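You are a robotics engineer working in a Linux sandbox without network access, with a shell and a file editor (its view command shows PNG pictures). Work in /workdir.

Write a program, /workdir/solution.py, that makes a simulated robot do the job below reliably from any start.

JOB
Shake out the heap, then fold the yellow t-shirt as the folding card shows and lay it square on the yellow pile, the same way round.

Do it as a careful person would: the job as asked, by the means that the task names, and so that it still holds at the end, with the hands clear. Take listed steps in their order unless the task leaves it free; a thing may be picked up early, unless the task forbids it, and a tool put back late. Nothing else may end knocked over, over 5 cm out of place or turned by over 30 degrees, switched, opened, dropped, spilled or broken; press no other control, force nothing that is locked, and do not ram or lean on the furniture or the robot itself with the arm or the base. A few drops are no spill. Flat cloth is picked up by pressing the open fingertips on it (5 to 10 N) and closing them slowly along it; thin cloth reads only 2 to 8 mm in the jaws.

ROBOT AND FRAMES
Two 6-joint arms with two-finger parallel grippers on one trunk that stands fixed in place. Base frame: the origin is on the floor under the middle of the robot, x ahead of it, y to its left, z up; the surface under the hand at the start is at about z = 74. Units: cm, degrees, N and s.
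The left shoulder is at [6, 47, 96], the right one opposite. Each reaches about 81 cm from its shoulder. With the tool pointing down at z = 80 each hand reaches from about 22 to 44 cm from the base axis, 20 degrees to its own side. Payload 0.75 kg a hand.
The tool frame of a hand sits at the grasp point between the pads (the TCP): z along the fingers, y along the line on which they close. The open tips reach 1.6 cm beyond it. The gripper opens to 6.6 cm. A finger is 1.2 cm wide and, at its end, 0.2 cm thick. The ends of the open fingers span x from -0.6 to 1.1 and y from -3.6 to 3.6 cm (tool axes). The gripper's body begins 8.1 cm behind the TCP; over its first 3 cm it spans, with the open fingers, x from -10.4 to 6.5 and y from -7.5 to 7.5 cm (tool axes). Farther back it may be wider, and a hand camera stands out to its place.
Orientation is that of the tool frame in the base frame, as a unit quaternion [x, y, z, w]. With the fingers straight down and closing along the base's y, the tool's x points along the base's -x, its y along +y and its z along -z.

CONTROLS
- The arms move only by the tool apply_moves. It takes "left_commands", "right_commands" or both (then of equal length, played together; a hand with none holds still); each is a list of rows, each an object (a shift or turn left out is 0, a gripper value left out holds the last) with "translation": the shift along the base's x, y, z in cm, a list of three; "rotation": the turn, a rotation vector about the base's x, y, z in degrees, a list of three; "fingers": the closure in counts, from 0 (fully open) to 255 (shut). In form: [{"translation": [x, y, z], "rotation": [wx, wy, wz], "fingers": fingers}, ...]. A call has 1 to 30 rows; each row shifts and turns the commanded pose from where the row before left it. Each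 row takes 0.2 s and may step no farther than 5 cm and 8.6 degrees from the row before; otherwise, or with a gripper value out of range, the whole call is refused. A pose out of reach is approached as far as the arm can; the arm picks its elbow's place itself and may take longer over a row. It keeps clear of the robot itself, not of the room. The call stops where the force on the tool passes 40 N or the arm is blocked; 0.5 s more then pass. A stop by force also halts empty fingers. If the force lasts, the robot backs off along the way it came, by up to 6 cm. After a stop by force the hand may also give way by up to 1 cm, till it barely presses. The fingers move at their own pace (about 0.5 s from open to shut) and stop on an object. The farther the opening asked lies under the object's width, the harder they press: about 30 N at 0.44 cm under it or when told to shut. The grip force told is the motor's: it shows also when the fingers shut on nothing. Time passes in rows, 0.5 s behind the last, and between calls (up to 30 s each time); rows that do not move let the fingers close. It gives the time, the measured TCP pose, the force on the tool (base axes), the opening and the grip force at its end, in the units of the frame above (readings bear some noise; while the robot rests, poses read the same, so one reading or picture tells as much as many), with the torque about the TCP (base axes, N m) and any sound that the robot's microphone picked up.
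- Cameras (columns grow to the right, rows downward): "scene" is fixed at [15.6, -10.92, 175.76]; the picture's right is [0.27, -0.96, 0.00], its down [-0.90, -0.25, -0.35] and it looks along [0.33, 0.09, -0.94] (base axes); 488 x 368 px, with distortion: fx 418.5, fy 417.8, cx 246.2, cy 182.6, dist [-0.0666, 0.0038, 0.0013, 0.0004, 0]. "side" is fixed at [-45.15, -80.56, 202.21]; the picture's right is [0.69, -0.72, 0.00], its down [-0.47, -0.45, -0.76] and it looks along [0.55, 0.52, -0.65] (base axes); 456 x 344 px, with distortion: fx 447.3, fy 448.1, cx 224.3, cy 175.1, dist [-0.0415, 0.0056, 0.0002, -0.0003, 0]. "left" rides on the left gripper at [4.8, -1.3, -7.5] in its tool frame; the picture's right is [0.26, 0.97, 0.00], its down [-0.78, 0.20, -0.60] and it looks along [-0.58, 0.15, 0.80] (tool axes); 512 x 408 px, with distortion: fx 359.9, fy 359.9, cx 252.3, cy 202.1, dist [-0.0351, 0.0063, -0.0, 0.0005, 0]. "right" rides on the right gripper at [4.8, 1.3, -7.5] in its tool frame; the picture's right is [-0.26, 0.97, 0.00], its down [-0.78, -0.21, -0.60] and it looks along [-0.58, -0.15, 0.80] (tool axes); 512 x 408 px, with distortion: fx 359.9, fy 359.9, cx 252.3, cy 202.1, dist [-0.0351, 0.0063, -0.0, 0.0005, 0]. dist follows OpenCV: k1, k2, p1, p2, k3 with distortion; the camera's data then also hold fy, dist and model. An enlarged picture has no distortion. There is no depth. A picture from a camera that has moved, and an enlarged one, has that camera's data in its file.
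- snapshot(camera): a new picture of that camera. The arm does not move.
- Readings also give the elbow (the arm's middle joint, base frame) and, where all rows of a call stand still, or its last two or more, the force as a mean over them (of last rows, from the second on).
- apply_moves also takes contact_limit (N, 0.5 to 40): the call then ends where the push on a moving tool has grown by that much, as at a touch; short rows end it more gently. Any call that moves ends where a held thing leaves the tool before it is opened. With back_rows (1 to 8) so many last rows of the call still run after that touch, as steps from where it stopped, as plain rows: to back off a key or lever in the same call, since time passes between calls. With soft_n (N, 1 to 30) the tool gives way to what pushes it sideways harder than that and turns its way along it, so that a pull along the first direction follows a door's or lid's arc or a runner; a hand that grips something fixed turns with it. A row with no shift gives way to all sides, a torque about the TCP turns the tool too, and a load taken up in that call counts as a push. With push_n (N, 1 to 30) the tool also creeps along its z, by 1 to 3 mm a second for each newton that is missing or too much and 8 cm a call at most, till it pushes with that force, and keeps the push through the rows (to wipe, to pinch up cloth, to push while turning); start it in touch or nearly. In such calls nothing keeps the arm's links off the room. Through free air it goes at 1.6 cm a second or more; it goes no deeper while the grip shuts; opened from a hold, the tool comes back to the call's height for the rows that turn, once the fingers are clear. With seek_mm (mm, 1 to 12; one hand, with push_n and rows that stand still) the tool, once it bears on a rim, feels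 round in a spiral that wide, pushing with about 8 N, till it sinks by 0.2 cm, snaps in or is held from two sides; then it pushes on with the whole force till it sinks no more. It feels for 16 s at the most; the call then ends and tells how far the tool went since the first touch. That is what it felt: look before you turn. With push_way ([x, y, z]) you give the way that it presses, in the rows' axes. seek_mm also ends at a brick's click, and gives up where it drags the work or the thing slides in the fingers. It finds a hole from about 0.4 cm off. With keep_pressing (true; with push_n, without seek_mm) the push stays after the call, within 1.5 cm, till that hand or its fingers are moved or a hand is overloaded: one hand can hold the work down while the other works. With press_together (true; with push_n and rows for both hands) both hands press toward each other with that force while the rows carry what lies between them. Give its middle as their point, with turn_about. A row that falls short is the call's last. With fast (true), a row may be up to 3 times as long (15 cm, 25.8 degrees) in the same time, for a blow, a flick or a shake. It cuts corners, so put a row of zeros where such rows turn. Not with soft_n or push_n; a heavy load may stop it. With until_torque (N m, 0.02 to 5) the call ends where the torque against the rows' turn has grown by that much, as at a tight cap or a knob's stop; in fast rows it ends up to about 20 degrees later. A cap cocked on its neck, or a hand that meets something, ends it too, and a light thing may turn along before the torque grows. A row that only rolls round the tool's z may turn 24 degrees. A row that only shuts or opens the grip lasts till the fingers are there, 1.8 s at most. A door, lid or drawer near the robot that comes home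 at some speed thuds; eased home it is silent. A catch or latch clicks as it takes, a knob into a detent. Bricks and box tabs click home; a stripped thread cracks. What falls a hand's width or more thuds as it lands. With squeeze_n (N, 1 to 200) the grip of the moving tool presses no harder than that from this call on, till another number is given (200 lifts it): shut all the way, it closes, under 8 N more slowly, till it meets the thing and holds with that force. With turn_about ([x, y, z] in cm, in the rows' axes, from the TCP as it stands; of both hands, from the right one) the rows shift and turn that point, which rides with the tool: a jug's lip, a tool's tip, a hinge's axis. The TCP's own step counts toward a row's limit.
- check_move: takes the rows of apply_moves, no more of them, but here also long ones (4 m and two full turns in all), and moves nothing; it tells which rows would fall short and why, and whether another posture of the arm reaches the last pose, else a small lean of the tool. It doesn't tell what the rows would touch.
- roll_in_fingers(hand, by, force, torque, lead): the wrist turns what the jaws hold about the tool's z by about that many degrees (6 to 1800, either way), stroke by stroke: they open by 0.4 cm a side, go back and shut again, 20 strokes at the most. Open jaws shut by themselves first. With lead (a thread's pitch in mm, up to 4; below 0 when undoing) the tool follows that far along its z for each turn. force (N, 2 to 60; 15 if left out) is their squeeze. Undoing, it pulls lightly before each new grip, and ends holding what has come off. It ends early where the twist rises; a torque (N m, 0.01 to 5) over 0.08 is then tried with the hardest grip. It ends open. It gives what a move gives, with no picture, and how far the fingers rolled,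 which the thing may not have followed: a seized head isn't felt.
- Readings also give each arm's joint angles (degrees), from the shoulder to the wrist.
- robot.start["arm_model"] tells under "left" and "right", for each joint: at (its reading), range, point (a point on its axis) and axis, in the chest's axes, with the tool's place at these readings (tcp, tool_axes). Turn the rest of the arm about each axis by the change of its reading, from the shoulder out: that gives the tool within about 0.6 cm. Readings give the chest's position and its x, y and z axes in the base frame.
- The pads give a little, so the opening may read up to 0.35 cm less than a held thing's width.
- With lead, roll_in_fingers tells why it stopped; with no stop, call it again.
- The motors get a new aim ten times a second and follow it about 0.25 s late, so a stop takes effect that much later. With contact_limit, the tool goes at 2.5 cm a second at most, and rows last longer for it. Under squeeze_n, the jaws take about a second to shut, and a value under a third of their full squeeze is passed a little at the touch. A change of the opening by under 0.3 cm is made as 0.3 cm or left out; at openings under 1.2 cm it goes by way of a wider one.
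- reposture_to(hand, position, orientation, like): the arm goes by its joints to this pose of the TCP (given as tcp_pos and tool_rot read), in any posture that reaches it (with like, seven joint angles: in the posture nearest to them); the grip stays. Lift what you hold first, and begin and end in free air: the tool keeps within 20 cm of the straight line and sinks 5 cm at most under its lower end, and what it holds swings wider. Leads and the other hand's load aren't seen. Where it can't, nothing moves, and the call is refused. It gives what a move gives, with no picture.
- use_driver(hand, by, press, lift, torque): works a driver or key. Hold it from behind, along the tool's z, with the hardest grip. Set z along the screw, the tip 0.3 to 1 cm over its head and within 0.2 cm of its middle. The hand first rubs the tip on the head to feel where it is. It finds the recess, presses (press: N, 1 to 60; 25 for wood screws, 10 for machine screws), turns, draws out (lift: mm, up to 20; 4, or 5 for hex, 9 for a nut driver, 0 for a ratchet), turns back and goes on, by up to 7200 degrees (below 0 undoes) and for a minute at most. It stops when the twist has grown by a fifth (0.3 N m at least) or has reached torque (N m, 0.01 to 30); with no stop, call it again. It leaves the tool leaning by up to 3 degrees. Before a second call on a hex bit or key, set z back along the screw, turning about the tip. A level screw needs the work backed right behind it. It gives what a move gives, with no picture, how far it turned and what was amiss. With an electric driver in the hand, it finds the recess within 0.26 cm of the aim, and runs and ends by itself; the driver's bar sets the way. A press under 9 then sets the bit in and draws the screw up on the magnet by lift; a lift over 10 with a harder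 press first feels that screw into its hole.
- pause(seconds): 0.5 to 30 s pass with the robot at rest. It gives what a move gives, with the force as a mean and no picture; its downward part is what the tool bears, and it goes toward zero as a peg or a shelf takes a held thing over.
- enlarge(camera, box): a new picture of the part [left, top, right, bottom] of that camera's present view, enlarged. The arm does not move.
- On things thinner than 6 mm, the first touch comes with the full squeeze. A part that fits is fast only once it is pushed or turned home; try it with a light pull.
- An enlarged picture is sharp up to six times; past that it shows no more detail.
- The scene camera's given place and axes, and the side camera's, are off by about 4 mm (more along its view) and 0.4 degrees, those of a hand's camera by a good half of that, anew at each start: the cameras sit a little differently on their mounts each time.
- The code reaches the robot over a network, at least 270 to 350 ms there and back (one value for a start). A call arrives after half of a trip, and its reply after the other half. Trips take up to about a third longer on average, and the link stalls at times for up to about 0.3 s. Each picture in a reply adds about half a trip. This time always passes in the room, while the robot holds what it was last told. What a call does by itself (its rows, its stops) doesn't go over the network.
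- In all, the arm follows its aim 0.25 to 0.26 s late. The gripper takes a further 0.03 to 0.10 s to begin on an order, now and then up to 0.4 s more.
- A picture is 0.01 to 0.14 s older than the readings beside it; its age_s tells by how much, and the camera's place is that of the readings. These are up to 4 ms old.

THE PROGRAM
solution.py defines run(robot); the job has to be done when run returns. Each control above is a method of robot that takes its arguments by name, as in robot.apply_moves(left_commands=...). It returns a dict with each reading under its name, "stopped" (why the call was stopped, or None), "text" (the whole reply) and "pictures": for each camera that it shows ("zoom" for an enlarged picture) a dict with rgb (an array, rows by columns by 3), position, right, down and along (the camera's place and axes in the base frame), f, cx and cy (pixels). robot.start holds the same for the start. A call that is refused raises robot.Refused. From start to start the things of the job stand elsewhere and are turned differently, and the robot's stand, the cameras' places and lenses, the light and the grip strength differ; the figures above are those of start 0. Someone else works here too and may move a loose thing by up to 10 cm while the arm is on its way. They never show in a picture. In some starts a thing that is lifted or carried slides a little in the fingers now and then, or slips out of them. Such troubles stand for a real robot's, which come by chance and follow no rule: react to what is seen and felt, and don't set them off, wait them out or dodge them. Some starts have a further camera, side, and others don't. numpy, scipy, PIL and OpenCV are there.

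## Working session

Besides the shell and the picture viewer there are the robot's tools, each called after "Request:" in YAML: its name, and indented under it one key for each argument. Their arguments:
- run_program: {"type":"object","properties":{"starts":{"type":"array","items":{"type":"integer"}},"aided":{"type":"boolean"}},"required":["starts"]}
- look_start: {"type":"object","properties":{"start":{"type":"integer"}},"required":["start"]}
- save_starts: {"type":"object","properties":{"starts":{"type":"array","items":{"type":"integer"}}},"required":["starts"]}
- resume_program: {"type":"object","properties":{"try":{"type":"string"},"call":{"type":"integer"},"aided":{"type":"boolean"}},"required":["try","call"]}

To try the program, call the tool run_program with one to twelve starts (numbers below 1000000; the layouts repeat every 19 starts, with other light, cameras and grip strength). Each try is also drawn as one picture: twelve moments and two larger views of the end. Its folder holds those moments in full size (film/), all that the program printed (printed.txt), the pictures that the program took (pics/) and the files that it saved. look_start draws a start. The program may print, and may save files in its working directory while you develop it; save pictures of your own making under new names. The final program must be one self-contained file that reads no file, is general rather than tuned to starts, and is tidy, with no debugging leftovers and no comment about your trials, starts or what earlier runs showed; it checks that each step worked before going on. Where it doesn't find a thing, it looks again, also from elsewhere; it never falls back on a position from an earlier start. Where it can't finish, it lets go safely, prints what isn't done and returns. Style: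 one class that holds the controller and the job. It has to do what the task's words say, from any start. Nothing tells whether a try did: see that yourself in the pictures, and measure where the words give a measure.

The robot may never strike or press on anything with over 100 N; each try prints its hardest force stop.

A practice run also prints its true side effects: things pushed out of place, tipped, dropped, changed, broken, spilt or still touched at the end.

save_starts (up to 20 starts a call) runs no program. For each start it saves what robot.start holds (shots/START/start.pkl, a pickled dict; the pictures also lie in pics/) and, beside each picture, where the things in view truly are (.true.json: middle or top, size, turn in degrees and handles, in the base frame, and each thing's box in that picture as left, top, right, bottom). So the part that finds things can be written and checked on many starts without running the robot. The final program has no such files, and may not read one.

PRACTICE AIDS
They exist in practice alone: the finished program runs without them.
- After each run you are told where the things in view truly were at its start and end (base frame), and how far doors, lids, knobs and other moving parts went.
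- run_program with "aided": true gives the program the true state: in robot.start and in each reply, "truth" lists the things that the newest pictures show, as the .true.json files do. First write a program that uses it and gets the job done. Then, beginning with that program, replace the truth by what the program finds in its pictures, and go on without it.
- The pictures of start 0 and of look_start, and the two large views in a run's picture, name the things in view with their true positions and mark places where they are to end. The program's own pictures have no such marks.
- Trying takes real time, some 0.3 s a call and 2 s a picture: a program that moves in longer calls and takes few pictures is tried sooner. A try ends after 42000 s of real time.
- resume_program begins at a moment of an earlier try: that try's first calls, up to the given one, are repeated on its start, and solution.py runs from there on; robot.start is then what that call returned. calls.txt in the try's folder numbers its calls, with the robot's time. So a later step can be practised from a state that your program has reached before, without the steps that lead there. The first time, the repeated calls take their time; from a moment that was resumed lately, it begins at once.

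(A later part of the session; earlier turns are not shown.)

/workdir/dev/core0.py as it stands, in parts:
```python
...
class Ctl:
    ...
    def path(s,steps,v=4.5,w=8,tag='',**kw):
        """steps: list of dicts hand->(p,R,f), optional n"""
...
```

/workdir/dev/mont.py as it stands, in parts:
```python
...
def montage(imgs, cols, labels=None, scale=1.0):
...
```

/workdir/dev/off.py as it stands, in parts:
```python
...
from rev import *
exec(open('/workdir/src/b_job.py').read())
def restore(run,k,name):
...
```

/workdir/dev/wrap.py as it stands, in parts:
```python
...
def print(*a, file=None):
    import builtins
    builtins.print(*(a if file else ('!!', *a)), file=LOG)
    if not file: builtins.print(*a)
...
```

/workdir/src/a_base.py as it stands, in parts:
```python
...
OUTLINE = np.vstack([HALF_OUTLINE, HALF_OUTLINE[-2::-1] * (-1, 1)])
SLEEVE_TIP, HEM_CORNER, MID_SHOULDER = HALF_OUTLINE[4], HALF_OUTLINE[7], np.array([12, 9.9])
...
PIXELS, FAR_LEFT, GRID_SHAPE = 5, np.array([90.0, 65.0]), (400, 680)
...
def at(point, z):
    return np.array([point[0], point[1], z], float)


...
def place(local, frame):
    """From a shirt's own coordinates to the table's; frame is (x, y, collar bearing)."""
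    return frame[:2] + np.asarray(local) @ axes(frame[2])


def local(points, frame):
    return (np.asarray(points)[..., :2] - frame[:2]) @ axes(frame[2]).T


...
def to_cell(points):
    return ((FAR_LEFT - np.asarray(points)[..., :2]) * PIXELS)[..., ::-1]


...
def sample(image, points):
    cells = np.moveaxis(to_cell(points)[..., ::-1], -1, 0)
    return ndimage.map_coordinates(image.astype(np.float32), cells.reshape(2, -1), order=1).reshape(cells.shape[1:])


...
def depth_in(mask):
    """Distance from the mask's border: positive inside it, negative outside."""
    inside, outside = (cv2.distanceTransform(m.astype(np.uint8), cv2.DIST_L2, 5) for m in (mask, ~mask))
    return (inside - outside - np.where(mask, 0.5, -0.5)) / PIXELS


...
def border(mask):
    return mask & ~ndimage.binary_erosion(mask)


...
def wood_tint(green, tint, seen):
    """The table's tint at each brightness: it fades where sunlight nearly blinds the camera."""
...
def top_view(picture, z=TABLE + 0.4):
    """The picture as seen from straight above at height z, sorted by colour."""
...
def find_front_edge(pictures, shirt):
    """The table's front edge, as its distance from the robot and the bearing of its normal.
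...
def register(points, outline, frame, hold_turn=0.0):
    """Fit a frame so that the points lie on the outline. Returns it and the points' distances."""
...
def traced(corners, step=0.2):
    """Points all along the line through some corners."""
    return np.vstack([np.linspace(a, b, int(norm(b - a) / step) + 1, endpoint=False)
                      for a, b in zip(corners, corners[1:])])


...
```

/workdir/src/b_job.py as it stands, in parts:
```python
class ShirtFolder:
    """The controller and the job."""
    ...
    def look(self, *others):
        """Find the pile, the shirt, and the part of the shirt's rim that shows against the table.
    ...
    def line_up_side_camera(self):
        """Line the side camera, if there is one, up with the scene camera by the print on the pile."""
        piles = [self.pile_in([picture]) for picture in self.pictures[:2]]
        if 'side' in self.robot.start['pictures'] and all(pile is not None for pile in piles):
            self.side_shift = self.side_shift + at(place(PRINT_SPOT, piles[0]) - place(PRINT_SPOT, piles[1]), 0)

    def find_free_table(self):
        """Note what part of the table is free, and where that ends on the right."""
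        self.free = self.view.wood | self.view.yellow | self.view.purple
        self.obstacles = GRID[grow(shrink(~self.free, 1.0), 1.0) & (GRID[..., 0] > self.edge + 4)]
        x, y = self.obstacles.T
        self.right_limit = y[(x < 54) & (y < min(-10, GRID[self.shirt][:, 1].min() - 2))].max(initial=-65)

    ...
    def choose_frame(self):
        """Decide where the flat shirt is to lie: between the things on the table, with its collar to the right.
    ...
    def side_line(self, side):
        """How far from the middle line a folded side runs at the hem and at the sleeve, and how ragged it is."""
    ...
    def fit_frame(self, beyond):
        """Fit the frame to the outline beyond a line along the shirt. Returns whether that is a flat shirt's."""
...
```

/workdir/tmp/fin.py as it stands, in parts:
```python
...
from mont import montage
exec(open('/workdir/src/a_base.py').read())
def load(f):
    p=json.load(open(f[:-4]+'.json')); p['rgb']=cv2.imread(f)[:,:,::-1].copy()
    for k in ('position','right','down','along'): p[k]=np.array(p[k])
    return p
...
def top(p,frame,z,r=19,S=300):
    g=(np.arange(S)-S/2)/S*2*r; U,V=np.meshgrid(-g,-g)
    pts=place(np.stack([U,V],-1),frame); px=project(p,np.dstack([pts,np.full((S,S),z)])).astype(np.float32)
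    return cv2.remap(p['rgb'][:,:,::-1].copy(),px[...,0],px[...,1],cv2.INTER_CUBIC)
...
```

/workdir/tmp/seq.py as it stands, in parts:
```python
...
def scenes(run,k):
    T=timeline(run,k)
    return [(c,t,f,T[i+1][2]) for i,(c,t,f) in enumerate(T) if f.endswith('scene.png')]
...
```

View /workdir/tmp/a.png

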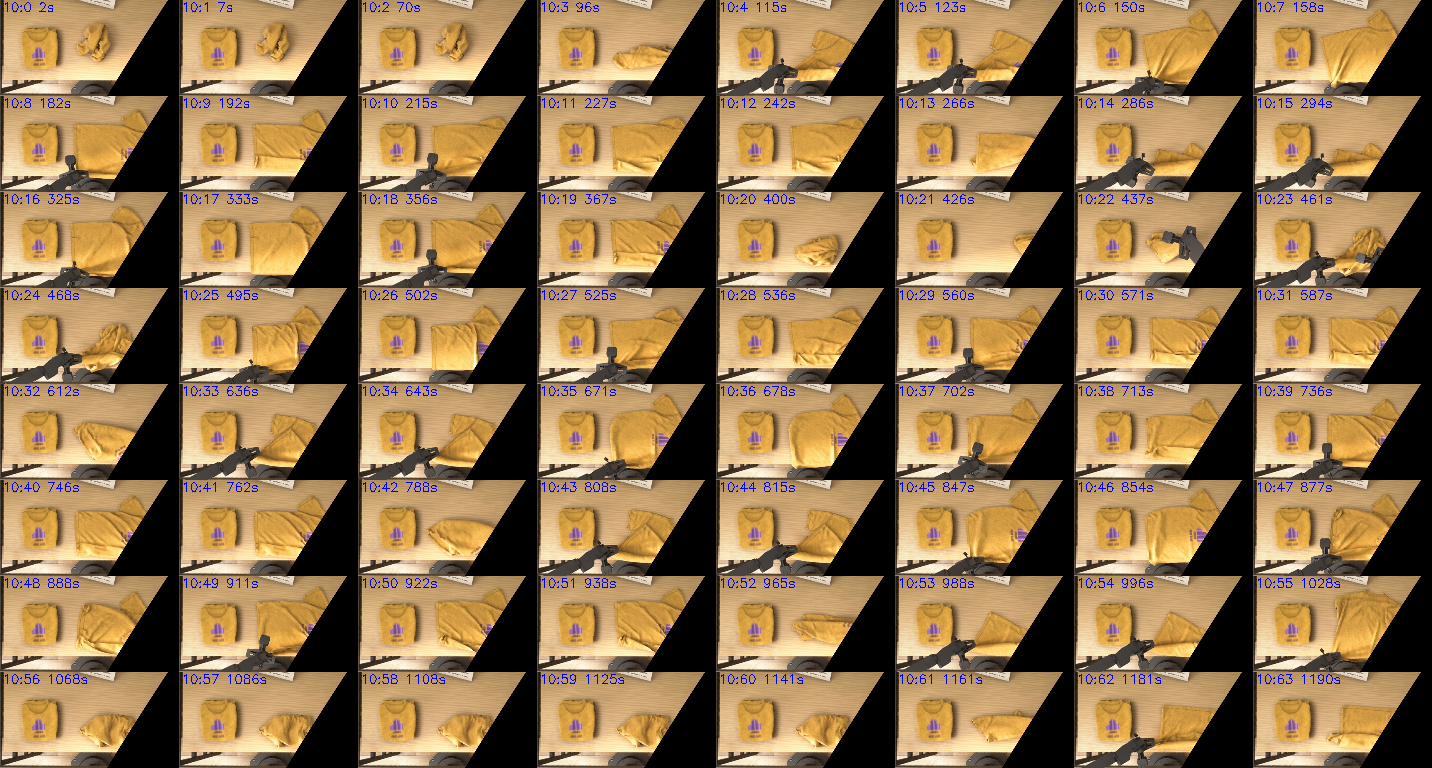

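```bash
cd /workdir; cat > tmp/rp.py <<'EOF'
import sys,pickle; sys.path.insert(0,'/workdir/tmp')
from seq import *
exec(open('/workdir/src/a_base.py').read()); exec(open('/workdir/src/b_job.py').read())
def folder(k,run='057'):
    S=scenes(run,k); st=pickle.load(open(f'/workdir/shots/{k%19}/start.pkl','rb'))
    class R:
        start=st
        def check_move(**k): return {'text':'ok'}
    f=ShirtFolder(R); f.S=S
    def at_(i,held=()):
        f.P={'scene':load(S[i][2]),'side':load(S[i][3])}; f.held=set(held); f.look(); return f
    f.snapshot=lambda c:f.P[c]; f.at=at_
    at_(0); f.edge,_=find_front_edge(f.pictures[:2],f.shirt); f.line_up_side_camera(); at_(1); f.find_free_table()
    return f
def draw(f,label='',box=(72,16,45,-62),outline=True,s=1):
    im=f.view.rgb[:,:,::-1].copy()
    c=np.round(to_cell(f.rim)).astype(int); im[c[:,1],c[:,0]]=(0,0,255)
    if outline and f.frame is not None: cv2.polylines(im,[np.round(to_cell(place(OUTLINE,f.frame))).astype(np.int32)],True,(255,0,0),1)
    a=np.round(to_cell([(box[0],box[2]),(box[1],box[3])])).astype(int); im=im[a[0,1]:a[1,1],a[0,0]:a[1,0]].copy()
    if s!=1: im=cv2.resize(im,None,fx=s,fy=s,interpolation=cv2.INTER_AREA)
    cv2.putText(im,label,(2,12),0,0.45,(255,0,0),1); return im
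def flatinfo(f,beyond=-6):
    frame=f.frame
    for _ in range(2):
        u,v=local(f.rim,frame).T
        frame,_=register(f.rim[(u>beyond)&((u<15)|(v<-10))],traced(OUTLINE),frame)
    own=local(f.rim,frame); m=cKDTree(traced(OUTLINE)).query(own[own[:,0]>beyond])[0]
    return np.round(frame,1),round(float(np.median(m)),2),round(float(np.percentile(m,92)),2),np.round(sample(depth_in(f.shirt),place([HEM_CORNER,SLEEVE_TIP],frame)),1)
def save(ims,cols): cv2.imwrite('/workdir/tmp/a.png',montage(ims,cols,None,1))
EOF
cat > tmp/x.py <<'EOF'
exec(open('/workdir/tmp/rp.py').read())
f=folder(310); print(f.edge,f.side_shift,f.right_limit,f.pile, f.P['side']['position'],f.P['scene']['position']); ims=[draw(f,'1',s=.8)]
for i in (7,9,11,19,28,30,38,40):
    f.at(i); f.choose_frame(); print(i,flatinfo(f),f.fit_frame(-6),f.side_line(-1)); ims.append(draw(f,str(i),s=.8))
save(ims,3)
EOF
time python tmp/x.py
```

```text
25.25 [0. 0. 0.] -48.0 [43.53997992 25.74814275  1.5       ] [ 44.17  70.81 136.35] [ 34.93 -12.56 178.12]
7 (array([ 41.3, -26.6, -78. ]), 0.35, 1.79, array([-0.9, -2. ], dtype=float32)) False (array([18.55675676, 10.52972973]), np.float64(3.5743243243243263))
9 (array([ 37.6, -28.4, -91.5]), 0.22, 4.31, array([-0.1, -0.2], dtype=float32)) False (array([10.10695262,  9.23897937]), np.float64(1.7506052262548728))
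11 (array([ 39. , -29.1, -88. ]), 0.29, 3.41, array([-0.6, -5.9], dtype=float32)) False (array([11.66032234,  9.53727479]), np.float64(2.054014206519439))
19 (array([ 37.9, -27.9, -91.5]), 0.41, 1.86, array([-0.4,  0.7], dtype=float32)) False (array([9.5924037 , 8.75136504]), np.float64(1.000324715885555))
28 (array([ 38.7, -29. , -84. ]), 0.32, 3.86, array([-0.1, -4.8], dtype=float32)) False (array([10.66084294,  8.92268402]), np.float64(1.9765843172145734))
30 (array([ 34.9, -28.2, -95.7]), 0.35, 2.85, array([-0.8,  0.4], dtype=float32)) False (array([10.20316581,  6.9337468 ]), np.float64(0.8039166203230454))
38 (array([ 36.3, -26.9, -90.9]), 0.7, 9.91, array([-1.8,  0.9], dtype=float32)) False (array([9.01933422, 8.26233642]), np.float64(1.6114381893613219))
40 (array([ 36.4, -28.5, -90.4]), 0.4, 1.71, array([-0.9,  0.5], dtype=float32)) False (array([9.70039546, 8.57715212]), np.float64(1.6585039961220174))
real	0m12.972s
user	0m13.021s
sys	0m0.217s
```

View /workdir/tmp/a.png

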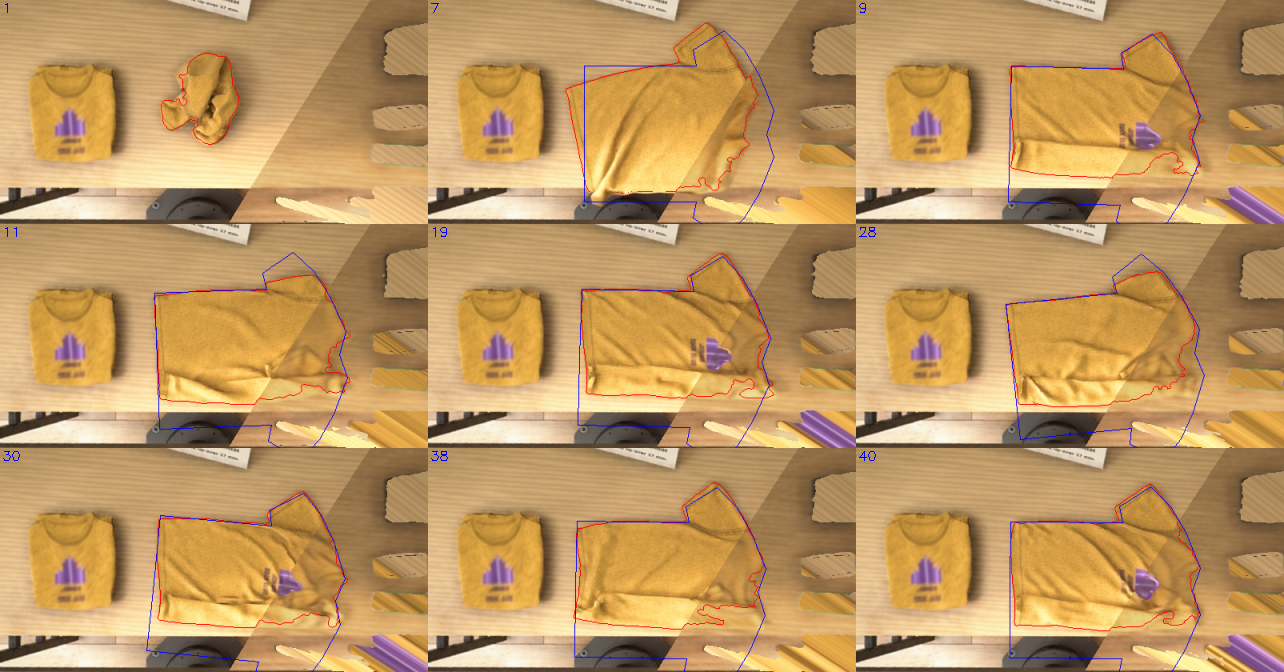

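View /workdir/runs/057_start310/pics/000_side.png

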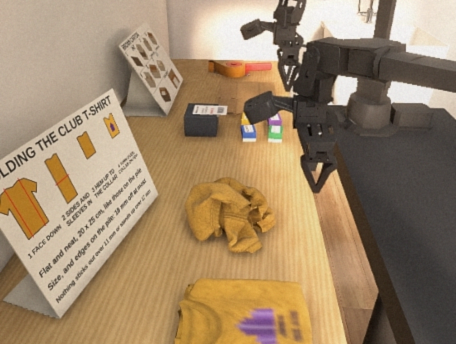

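```bash
cd /workdir; cat > tmp/x.py <<'EOF'
exec(open('/workdir/tmp/rp.py').read())
S=scenes('057',310); ims=[]
for i in (9,28,38):
    p=load(S[i][3]); v=top_view(p)
    red, green, blue = np.moveaxis(cv2.GaussianBlur(v.rgb.astype(np.float32), (0, 0), 0.9) + 2, -1, 0)
    tint=np.log(green/blue); wt=wood_tint(green,tint,v.seen); ex=tint-wt
    cm=cv2.applyColorMap(np.clip((ex+0.2)/0.8*255,0,255).astype(np.uint8),cv2.COLORMAP_TURBO)
    rb=cv2.applyColorMap(np.clip((np.log(red/green))/0.4*255,0,255).astype(np.uint8),cv2.COLORMAP_TURBO)
    for im in (v.rgb[:,:,::-1],cm,rb): ims.append(im[100:360,230:640].copy())
    for pt in ((40,-5),(40,-30),(30,-30),(40,-37),(40,-45),(55,-42),(62,-10),(26,-42)): print(i,pt,[round(float(sample(a,np.array(pt))),2) for a in (green,tint,ex)],end=';')
    print()
save(ims,3)
EOF
python tmp/x.py
```

```text
9 (40, -5) [148.9, 0.74, 0.34];9 (40, -30) [144.11, 0.66, 0.25];9 (30, -30) [179.42, 0.57, 0.13];9 (40, -37) [135.65, 0.68, 0.25];9 (40, -45) [130.8, 0.44, 0.0];9 (55, -42) [119.83, 0.47, 0.03];9 (62, -10) [132.96, 0.45, 0.02];9 (26, -42) [181.56, 0.43, -0.0];
28 (40, -5) [136.89, 0.73, 0.31];28 (40, -30) [136.2, 0.67, 0.25];28 (30, -30) [192.37, 0.53, 0.12];28 (40, -37) [127.55, 0.62, 0.18];28 (40, -45) [131.1, 0.45, 0.02];28 (55, -42) [118.77, 0.47, 0.02];28 (62, -10) [133.92, 0.44, 0.02];28 (26, -42) [185.53, 0.42, -0.01];
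38 (40, -5) [136.77, 0.73, 0.31];38 (40, -30) [148.84, 0.67, 0.27];38 (30, -30) [186.51, 0.56, 0.13];38 (40, -37) [127.83, 0.6, 0.16];38 (40, -45) [130.07, 0.45, 0.01];38 (55, -42) [118.45, 0.45, -0.0];38 (62, -10) [132.13, 0.43, 0.0];38 (26, -42) [185.48, 0.43, -0.0];
```

View /workdir/tmp/a.png

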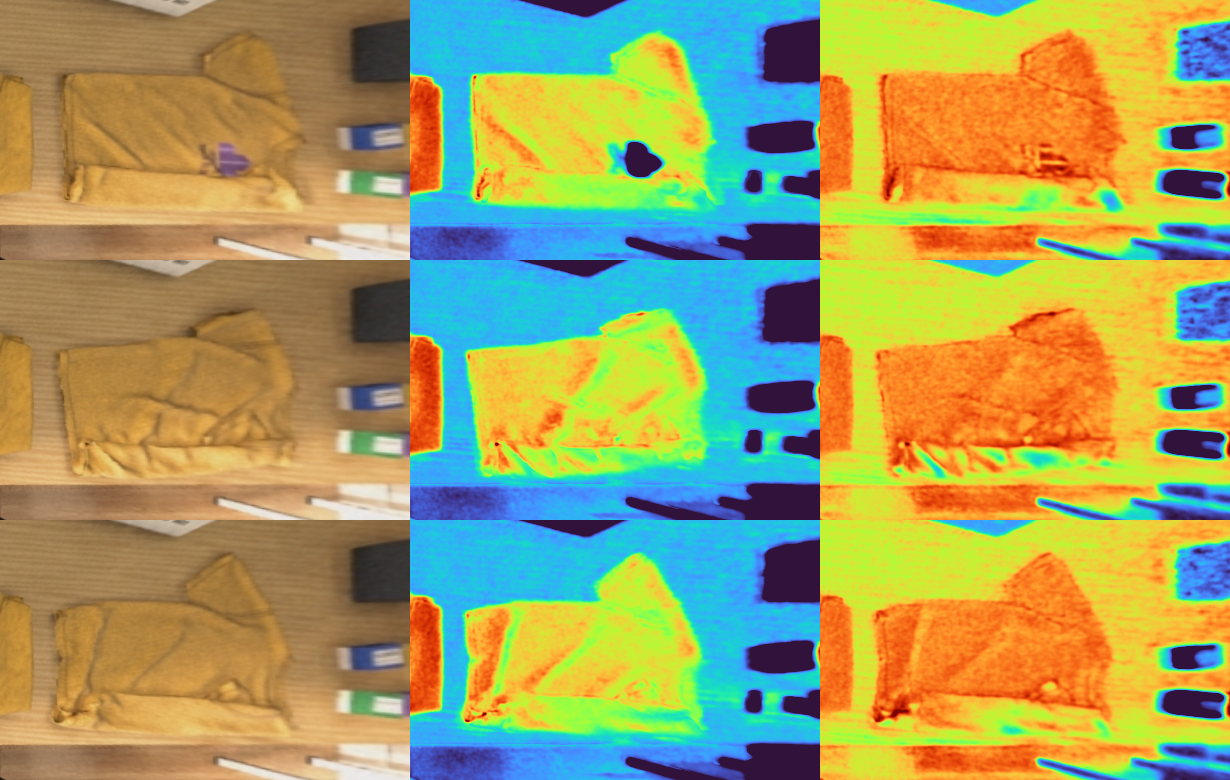

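```bash
cd /workdir; python tmp/seq.py 305:0-79
```

```text
305 140
```

View /workdir/tmp/a.png

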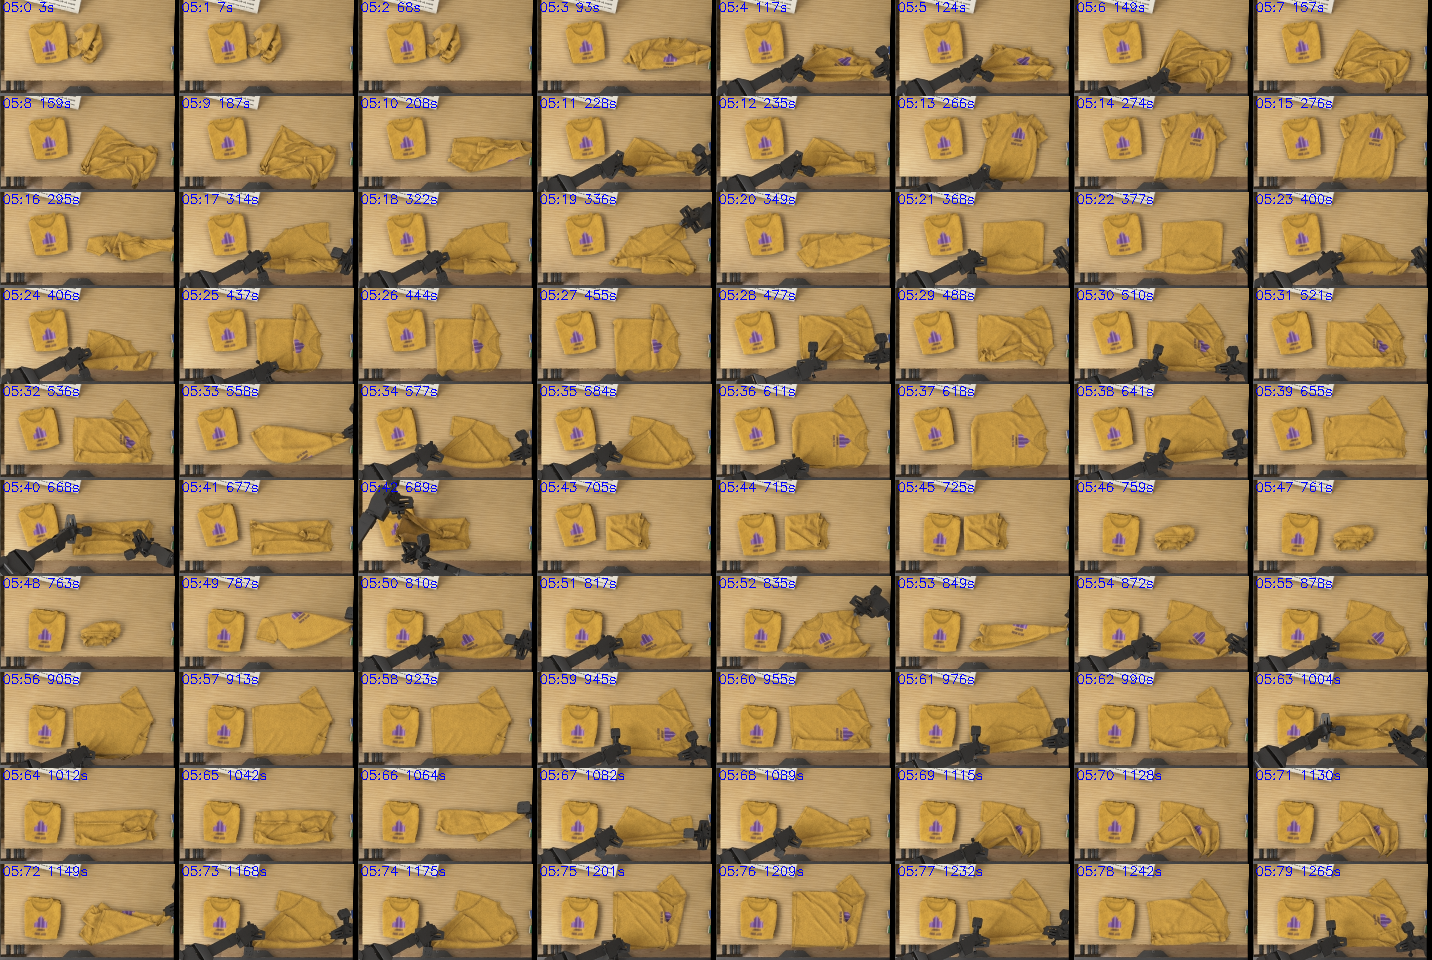

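```bash
cd /workdir; python tmp/seq.py 305:80-139; awk '$2>1008 && $2<1045' runs/057_start305/calls.txt | tr '\n' ';' | sed 's/ s apply_moves//g'
```

```text
305 140
448 1008.1;449 1011.1;450 1011.5 s snapshot;451 1011.9 s snapshot;452 1016.0;453 1019.5;454 1020.8;455 1023.6;456 1025.4;457 1026.8;458 1027.9;459 1029.3;460 1030.8;461 1031.9;462 1034.1;463 1036.5;464 1038.6;465 1041.3;466 1041.6 s snapshot;467 1042.1 s snapshot;
```

View /workdir/tmp/a.png

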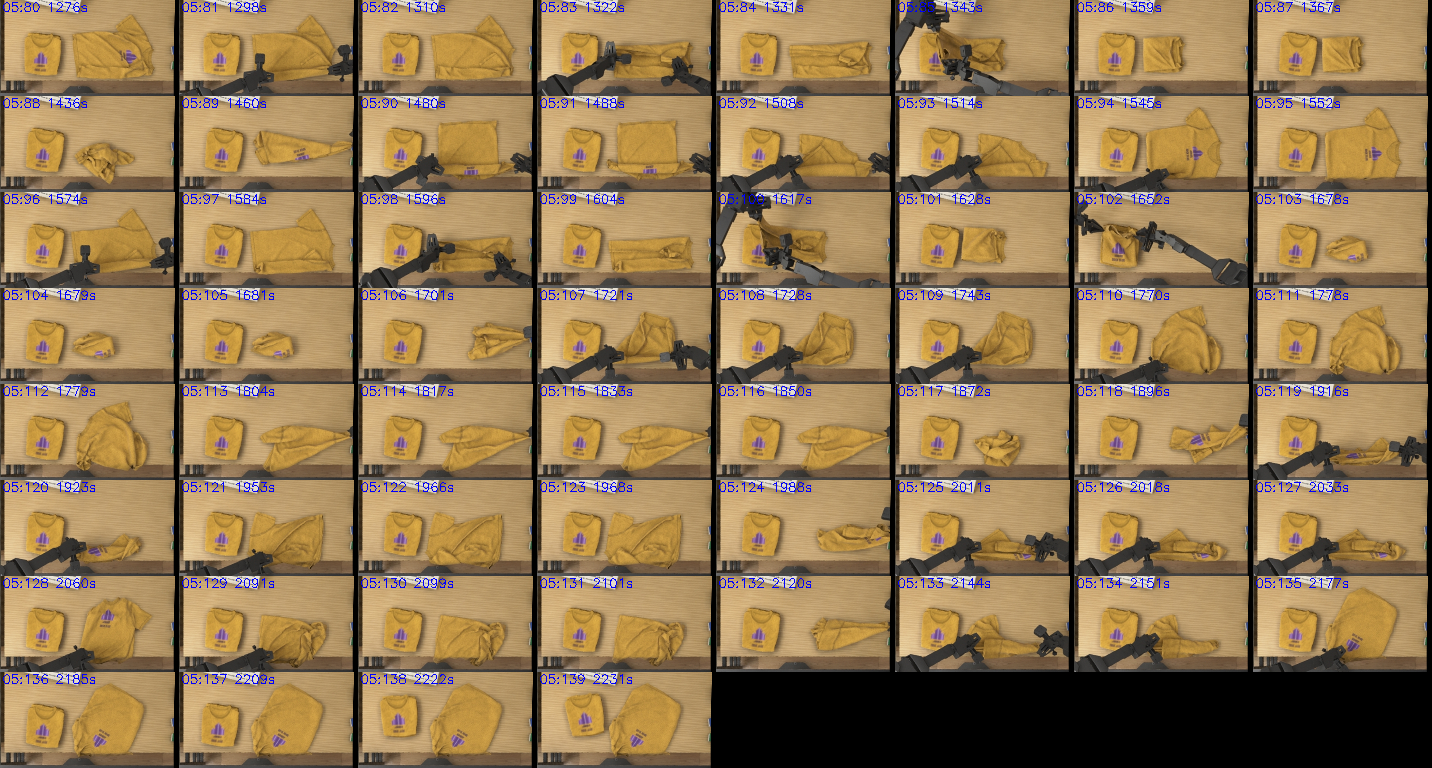

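```bash
cd /workdir; python tmp/seq.py 300:0-111
```

```text
300 130
```

View /workdir/tmp/a.png

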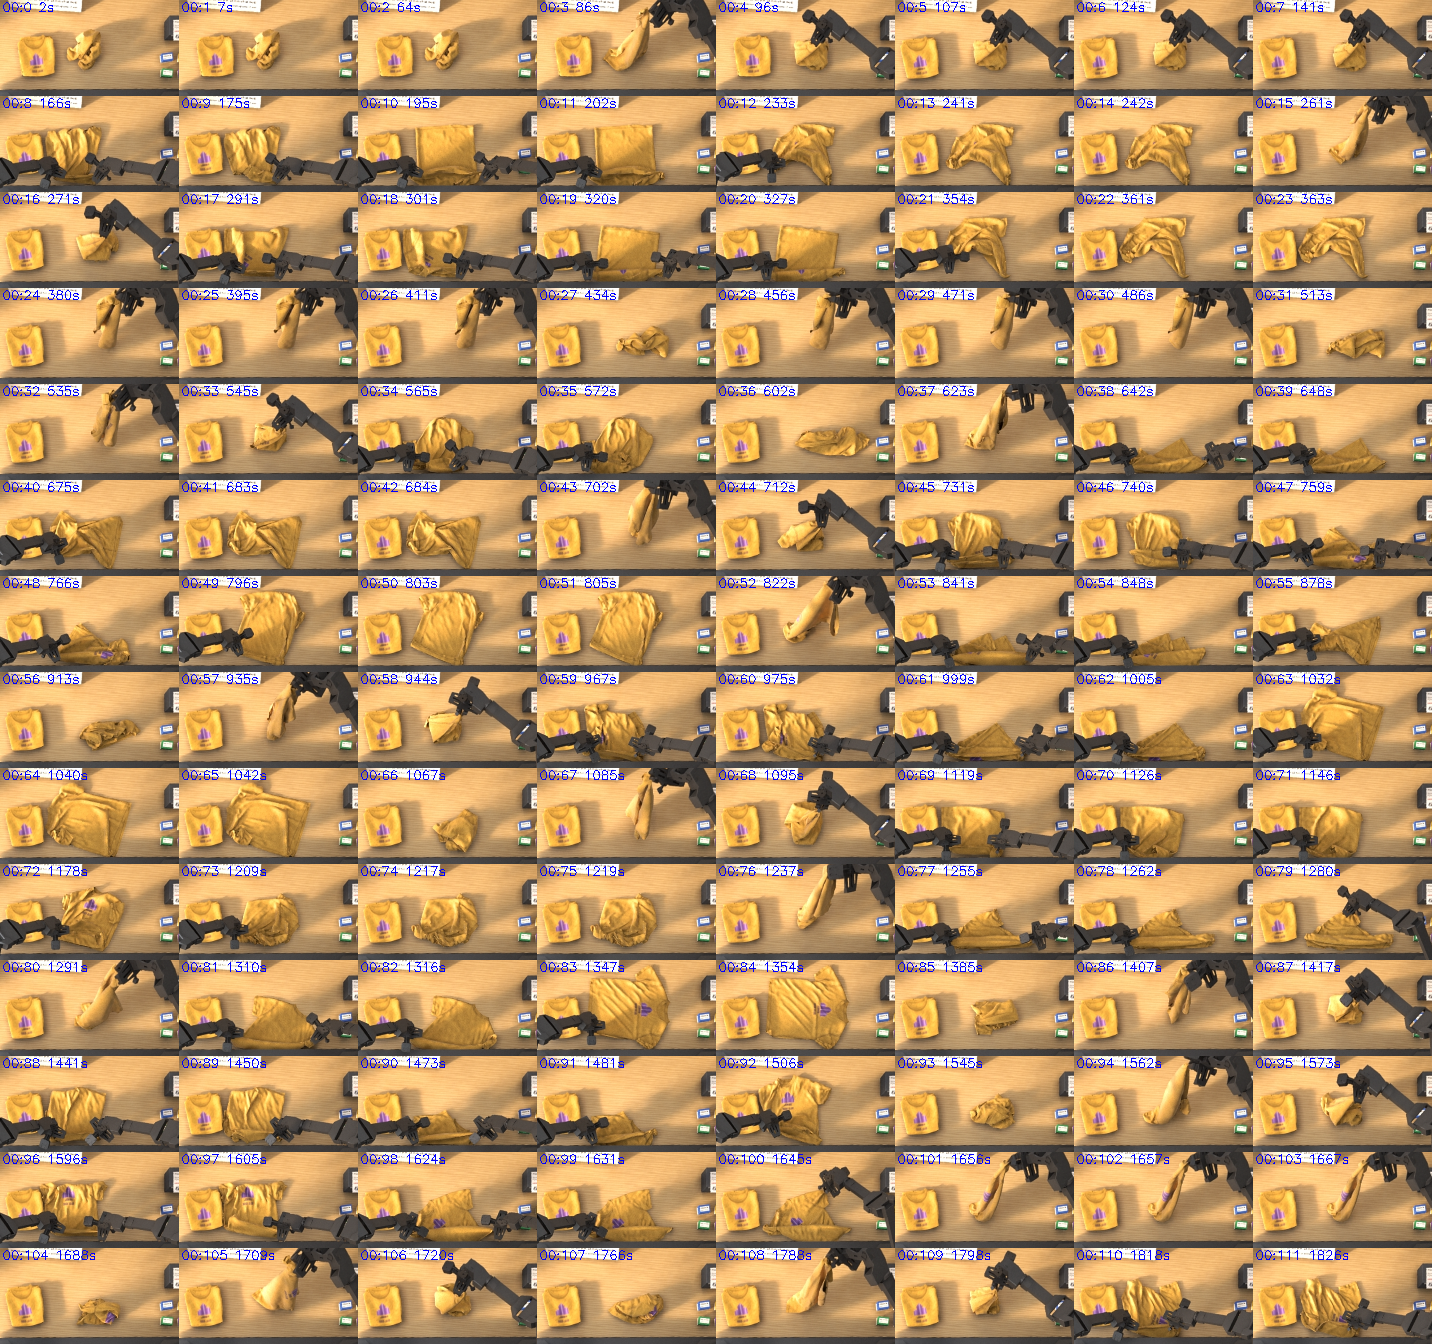

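```bash
cd /workdir; cat > tmp/x.py <<'EOF'
exec(open('/workdir/tmp/rp.py').read())
ims=[]
for k in (300,305,303,307):
    f=folder(k); print(k,f.edge,f.side_shift.round(1),f.right_limit,f.pile.round(1), f.P['side']['position'],f.P['scene']['position'],f.choose_frame(),f.frame)
    im=f.view.rgb[:,:,::-1].copy(); m=np.zeros(GRID_SHAPE,bool); c=np.round(to_cell(f.obstacles)).astype(int); m[c[:,1],c[:,0]]=1; im[border(m)]=(0,0,255); ims.append(im)
save(ims[:2],2)
EOF
time python tmp/x.py
```

```text
300 19.4 [0. 0. 0.] -11.0 [38.4 28.1  6. ] [ 26.47  86.74 137.31] [ -9.     8.4  205.43] (17, np.float64(64.8)) [ 42.8 -16.  -90. ]
305 25.0 [-0.3 -0.4  0. ] -50.2 [46.7 21.2 10. ] [ 42.09  77.14 153.  ] [ 20.01  10.95 179.45] (np.float64(0.7999999999999972), np.float64(64.6)) [ 38.5 -32.2 -90. ]
303 25.0 [0. 0. 0.] -39.400000000000006 [ 47.6  33.4 -23.5] [-17.98  98.19 154.56] [ 20.55  13.43 175.58] (10, np.float64(69.0)) [ 39.2 -23.  -90. ]
307 26.0 [0.5 0.  0. ] -49.2 [41.9 22.7  6. ] [ 43.62  87.36 139.01] [ 7.0300e+00 -3.0000e-02  2.1227e+02] (np.float64(2.6792306879750623), np.float64(69.0)) [ 38.5        -30.32076931 -90.        ]
real	0m15.923s
user	0m15.892s
sys	0m0.381s
```

View /workdir/tmp/a.png

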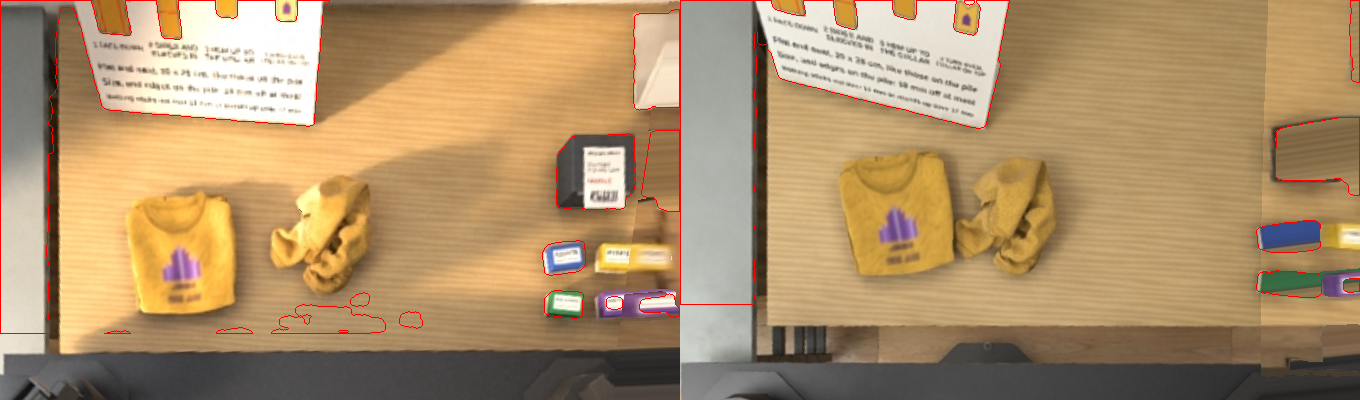

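```bash
cd /workdir; python tmp/seq.py 303:2-65
```

```text
303 76
```

View /workdir/tmp/a.png

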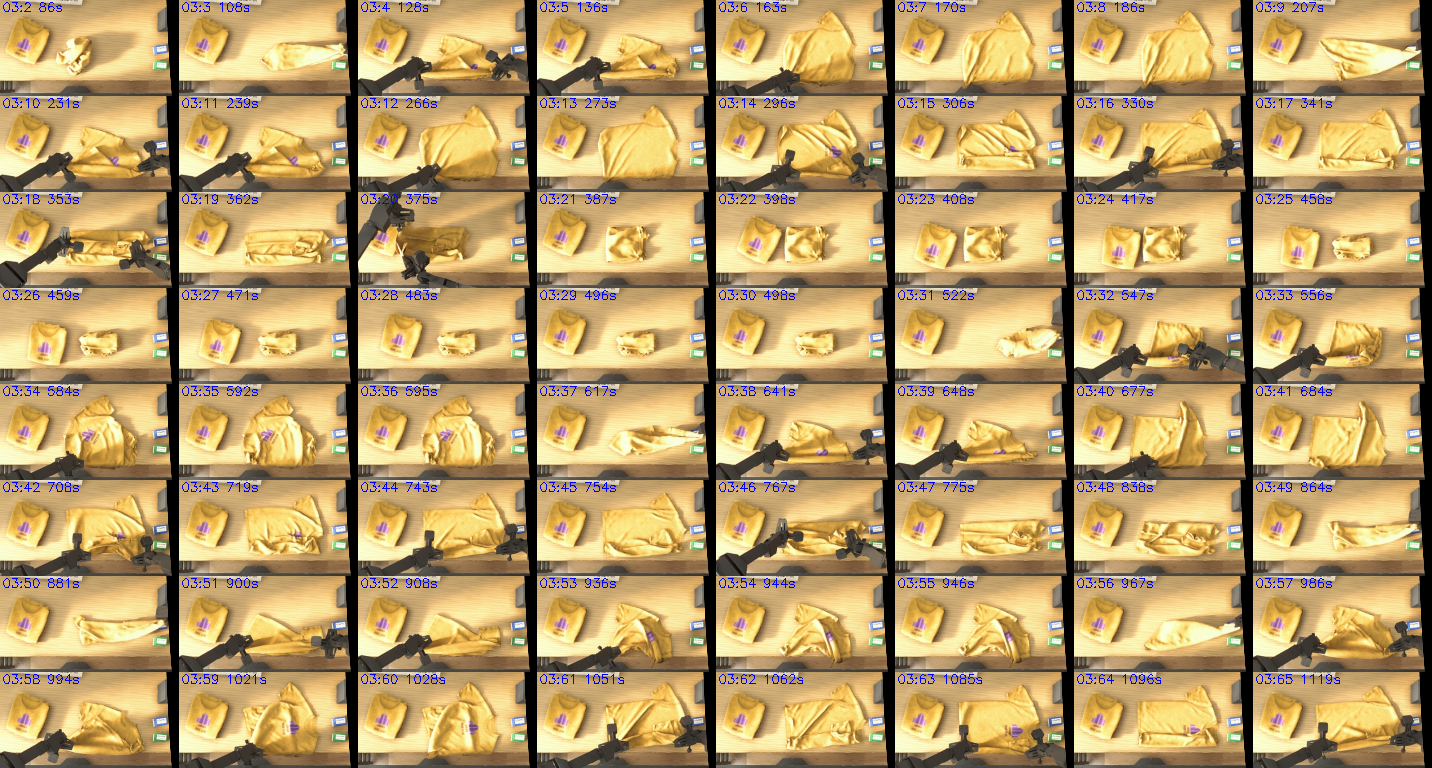

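```bash
cd /workdir; PX=1.3 COLS=11 python tmp/seq.py 307:2-99 301:2-30 304:2-22
```

```text
307 100
301 55
304 40
```

View /workdir/tmp/a.png

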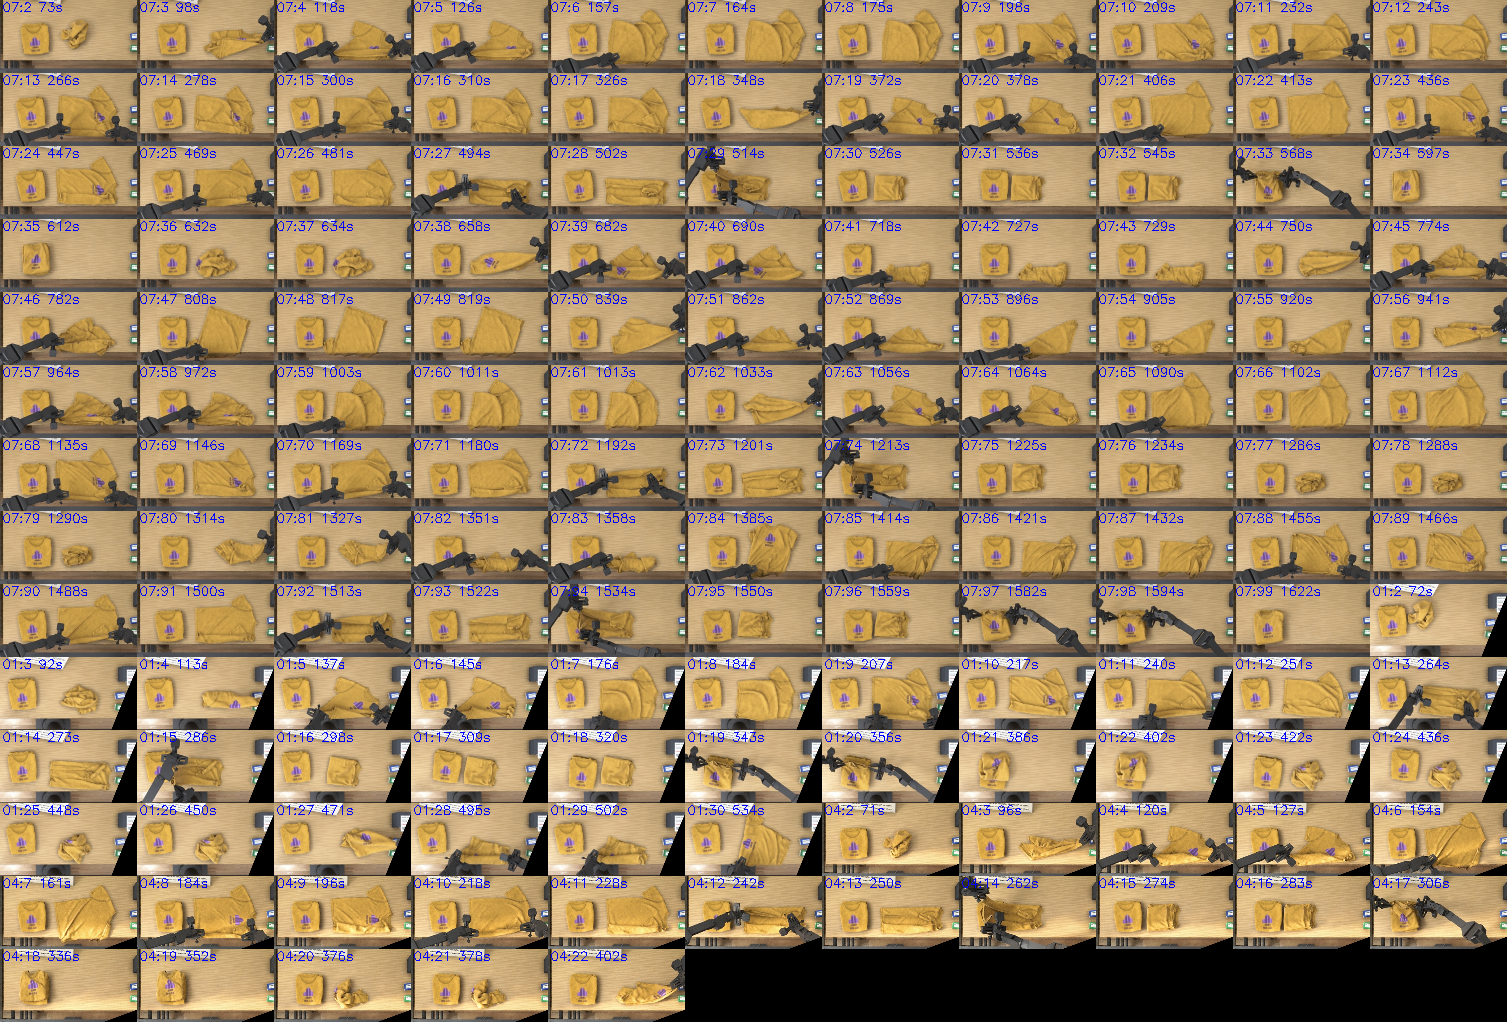

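```bash
cd /workdir; cat > tmp/x.py <<'EOF'
import sys; sys.path.insert(0,'/workdir/tmp')
from seq import *
for k in (308,309,302,306,311): print(k,[(i,round(s[1])) for i,s in enumerate(scenes('057',k))][11:])
ims=[]
def add(k,i,c,z,cam=2,r=17):
    S=scenes('057',k); im=top(load(S[i][cam]),np.r_[c,0.],z,r,240); cv2.putText(im,f'{k}:{i}',(2,12),0,0.45,(255,0,0),1); ims.append(im)
for k,i,js in ((307,32,(33,34)),(301,18,(19,21)),(304,16,(17,18)),(305,101,(102,102))):
    add(k,i,(40,-1),75.5)
    add(k,js[0],(42,23),80); add(k,js[0],(42,23),80,3); add(k,js[1],(42,23),80); add(k,js[1],(42,23),80,3)
for k,i in ((305,45),(305,87),(303,24),(307,76),(307,96)): add(k,i,(40,-1),75.5)
cv2.imwrite('/workdir/tmp/a.png',montage(ims,5,None,1))
EOF
python tmp/x.py
```

```text
308 [(11, 215), (12, 228), (13, 236), (14, 248), (15, 259), (16, 270), (17, 294), (18, 306), (19, 334), (20, 347)]
309 [(11, 223), (12, 237), (13, 245), (14, 290), (15, 301), (16, 313), (17, 322), (18, 333), (19, 356), (20, 368), (21, 397), (22, 410), (23, 421), (24, 434)]
302 [(11, 222), (12, 235), (13, 243), (14, 255), (15, 267), (16, 277), (17, 286), (18, 310), (19, 322), (20, 334), (21, 361), (22, 372), (23, 384)]
306 [(11, 233), (12, 256), (13, 271), (14, 294), (15, 304), (16, 317), (17, 326), (18, 338), (19, 353), (20, 365), (21, 374), (22, 397), (23, 409), (24, 437), (25, 452)]
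311 [(11, 235), (12, 246), (13, 258), (14, 266), (15, 278), (16, 295), (17, 306), (18, 317), (19, 327), (20, 338), (21, 361), (22, 373), (23, 401), (24, 414), (25, 423), (26, 436), (27, 447)]
```

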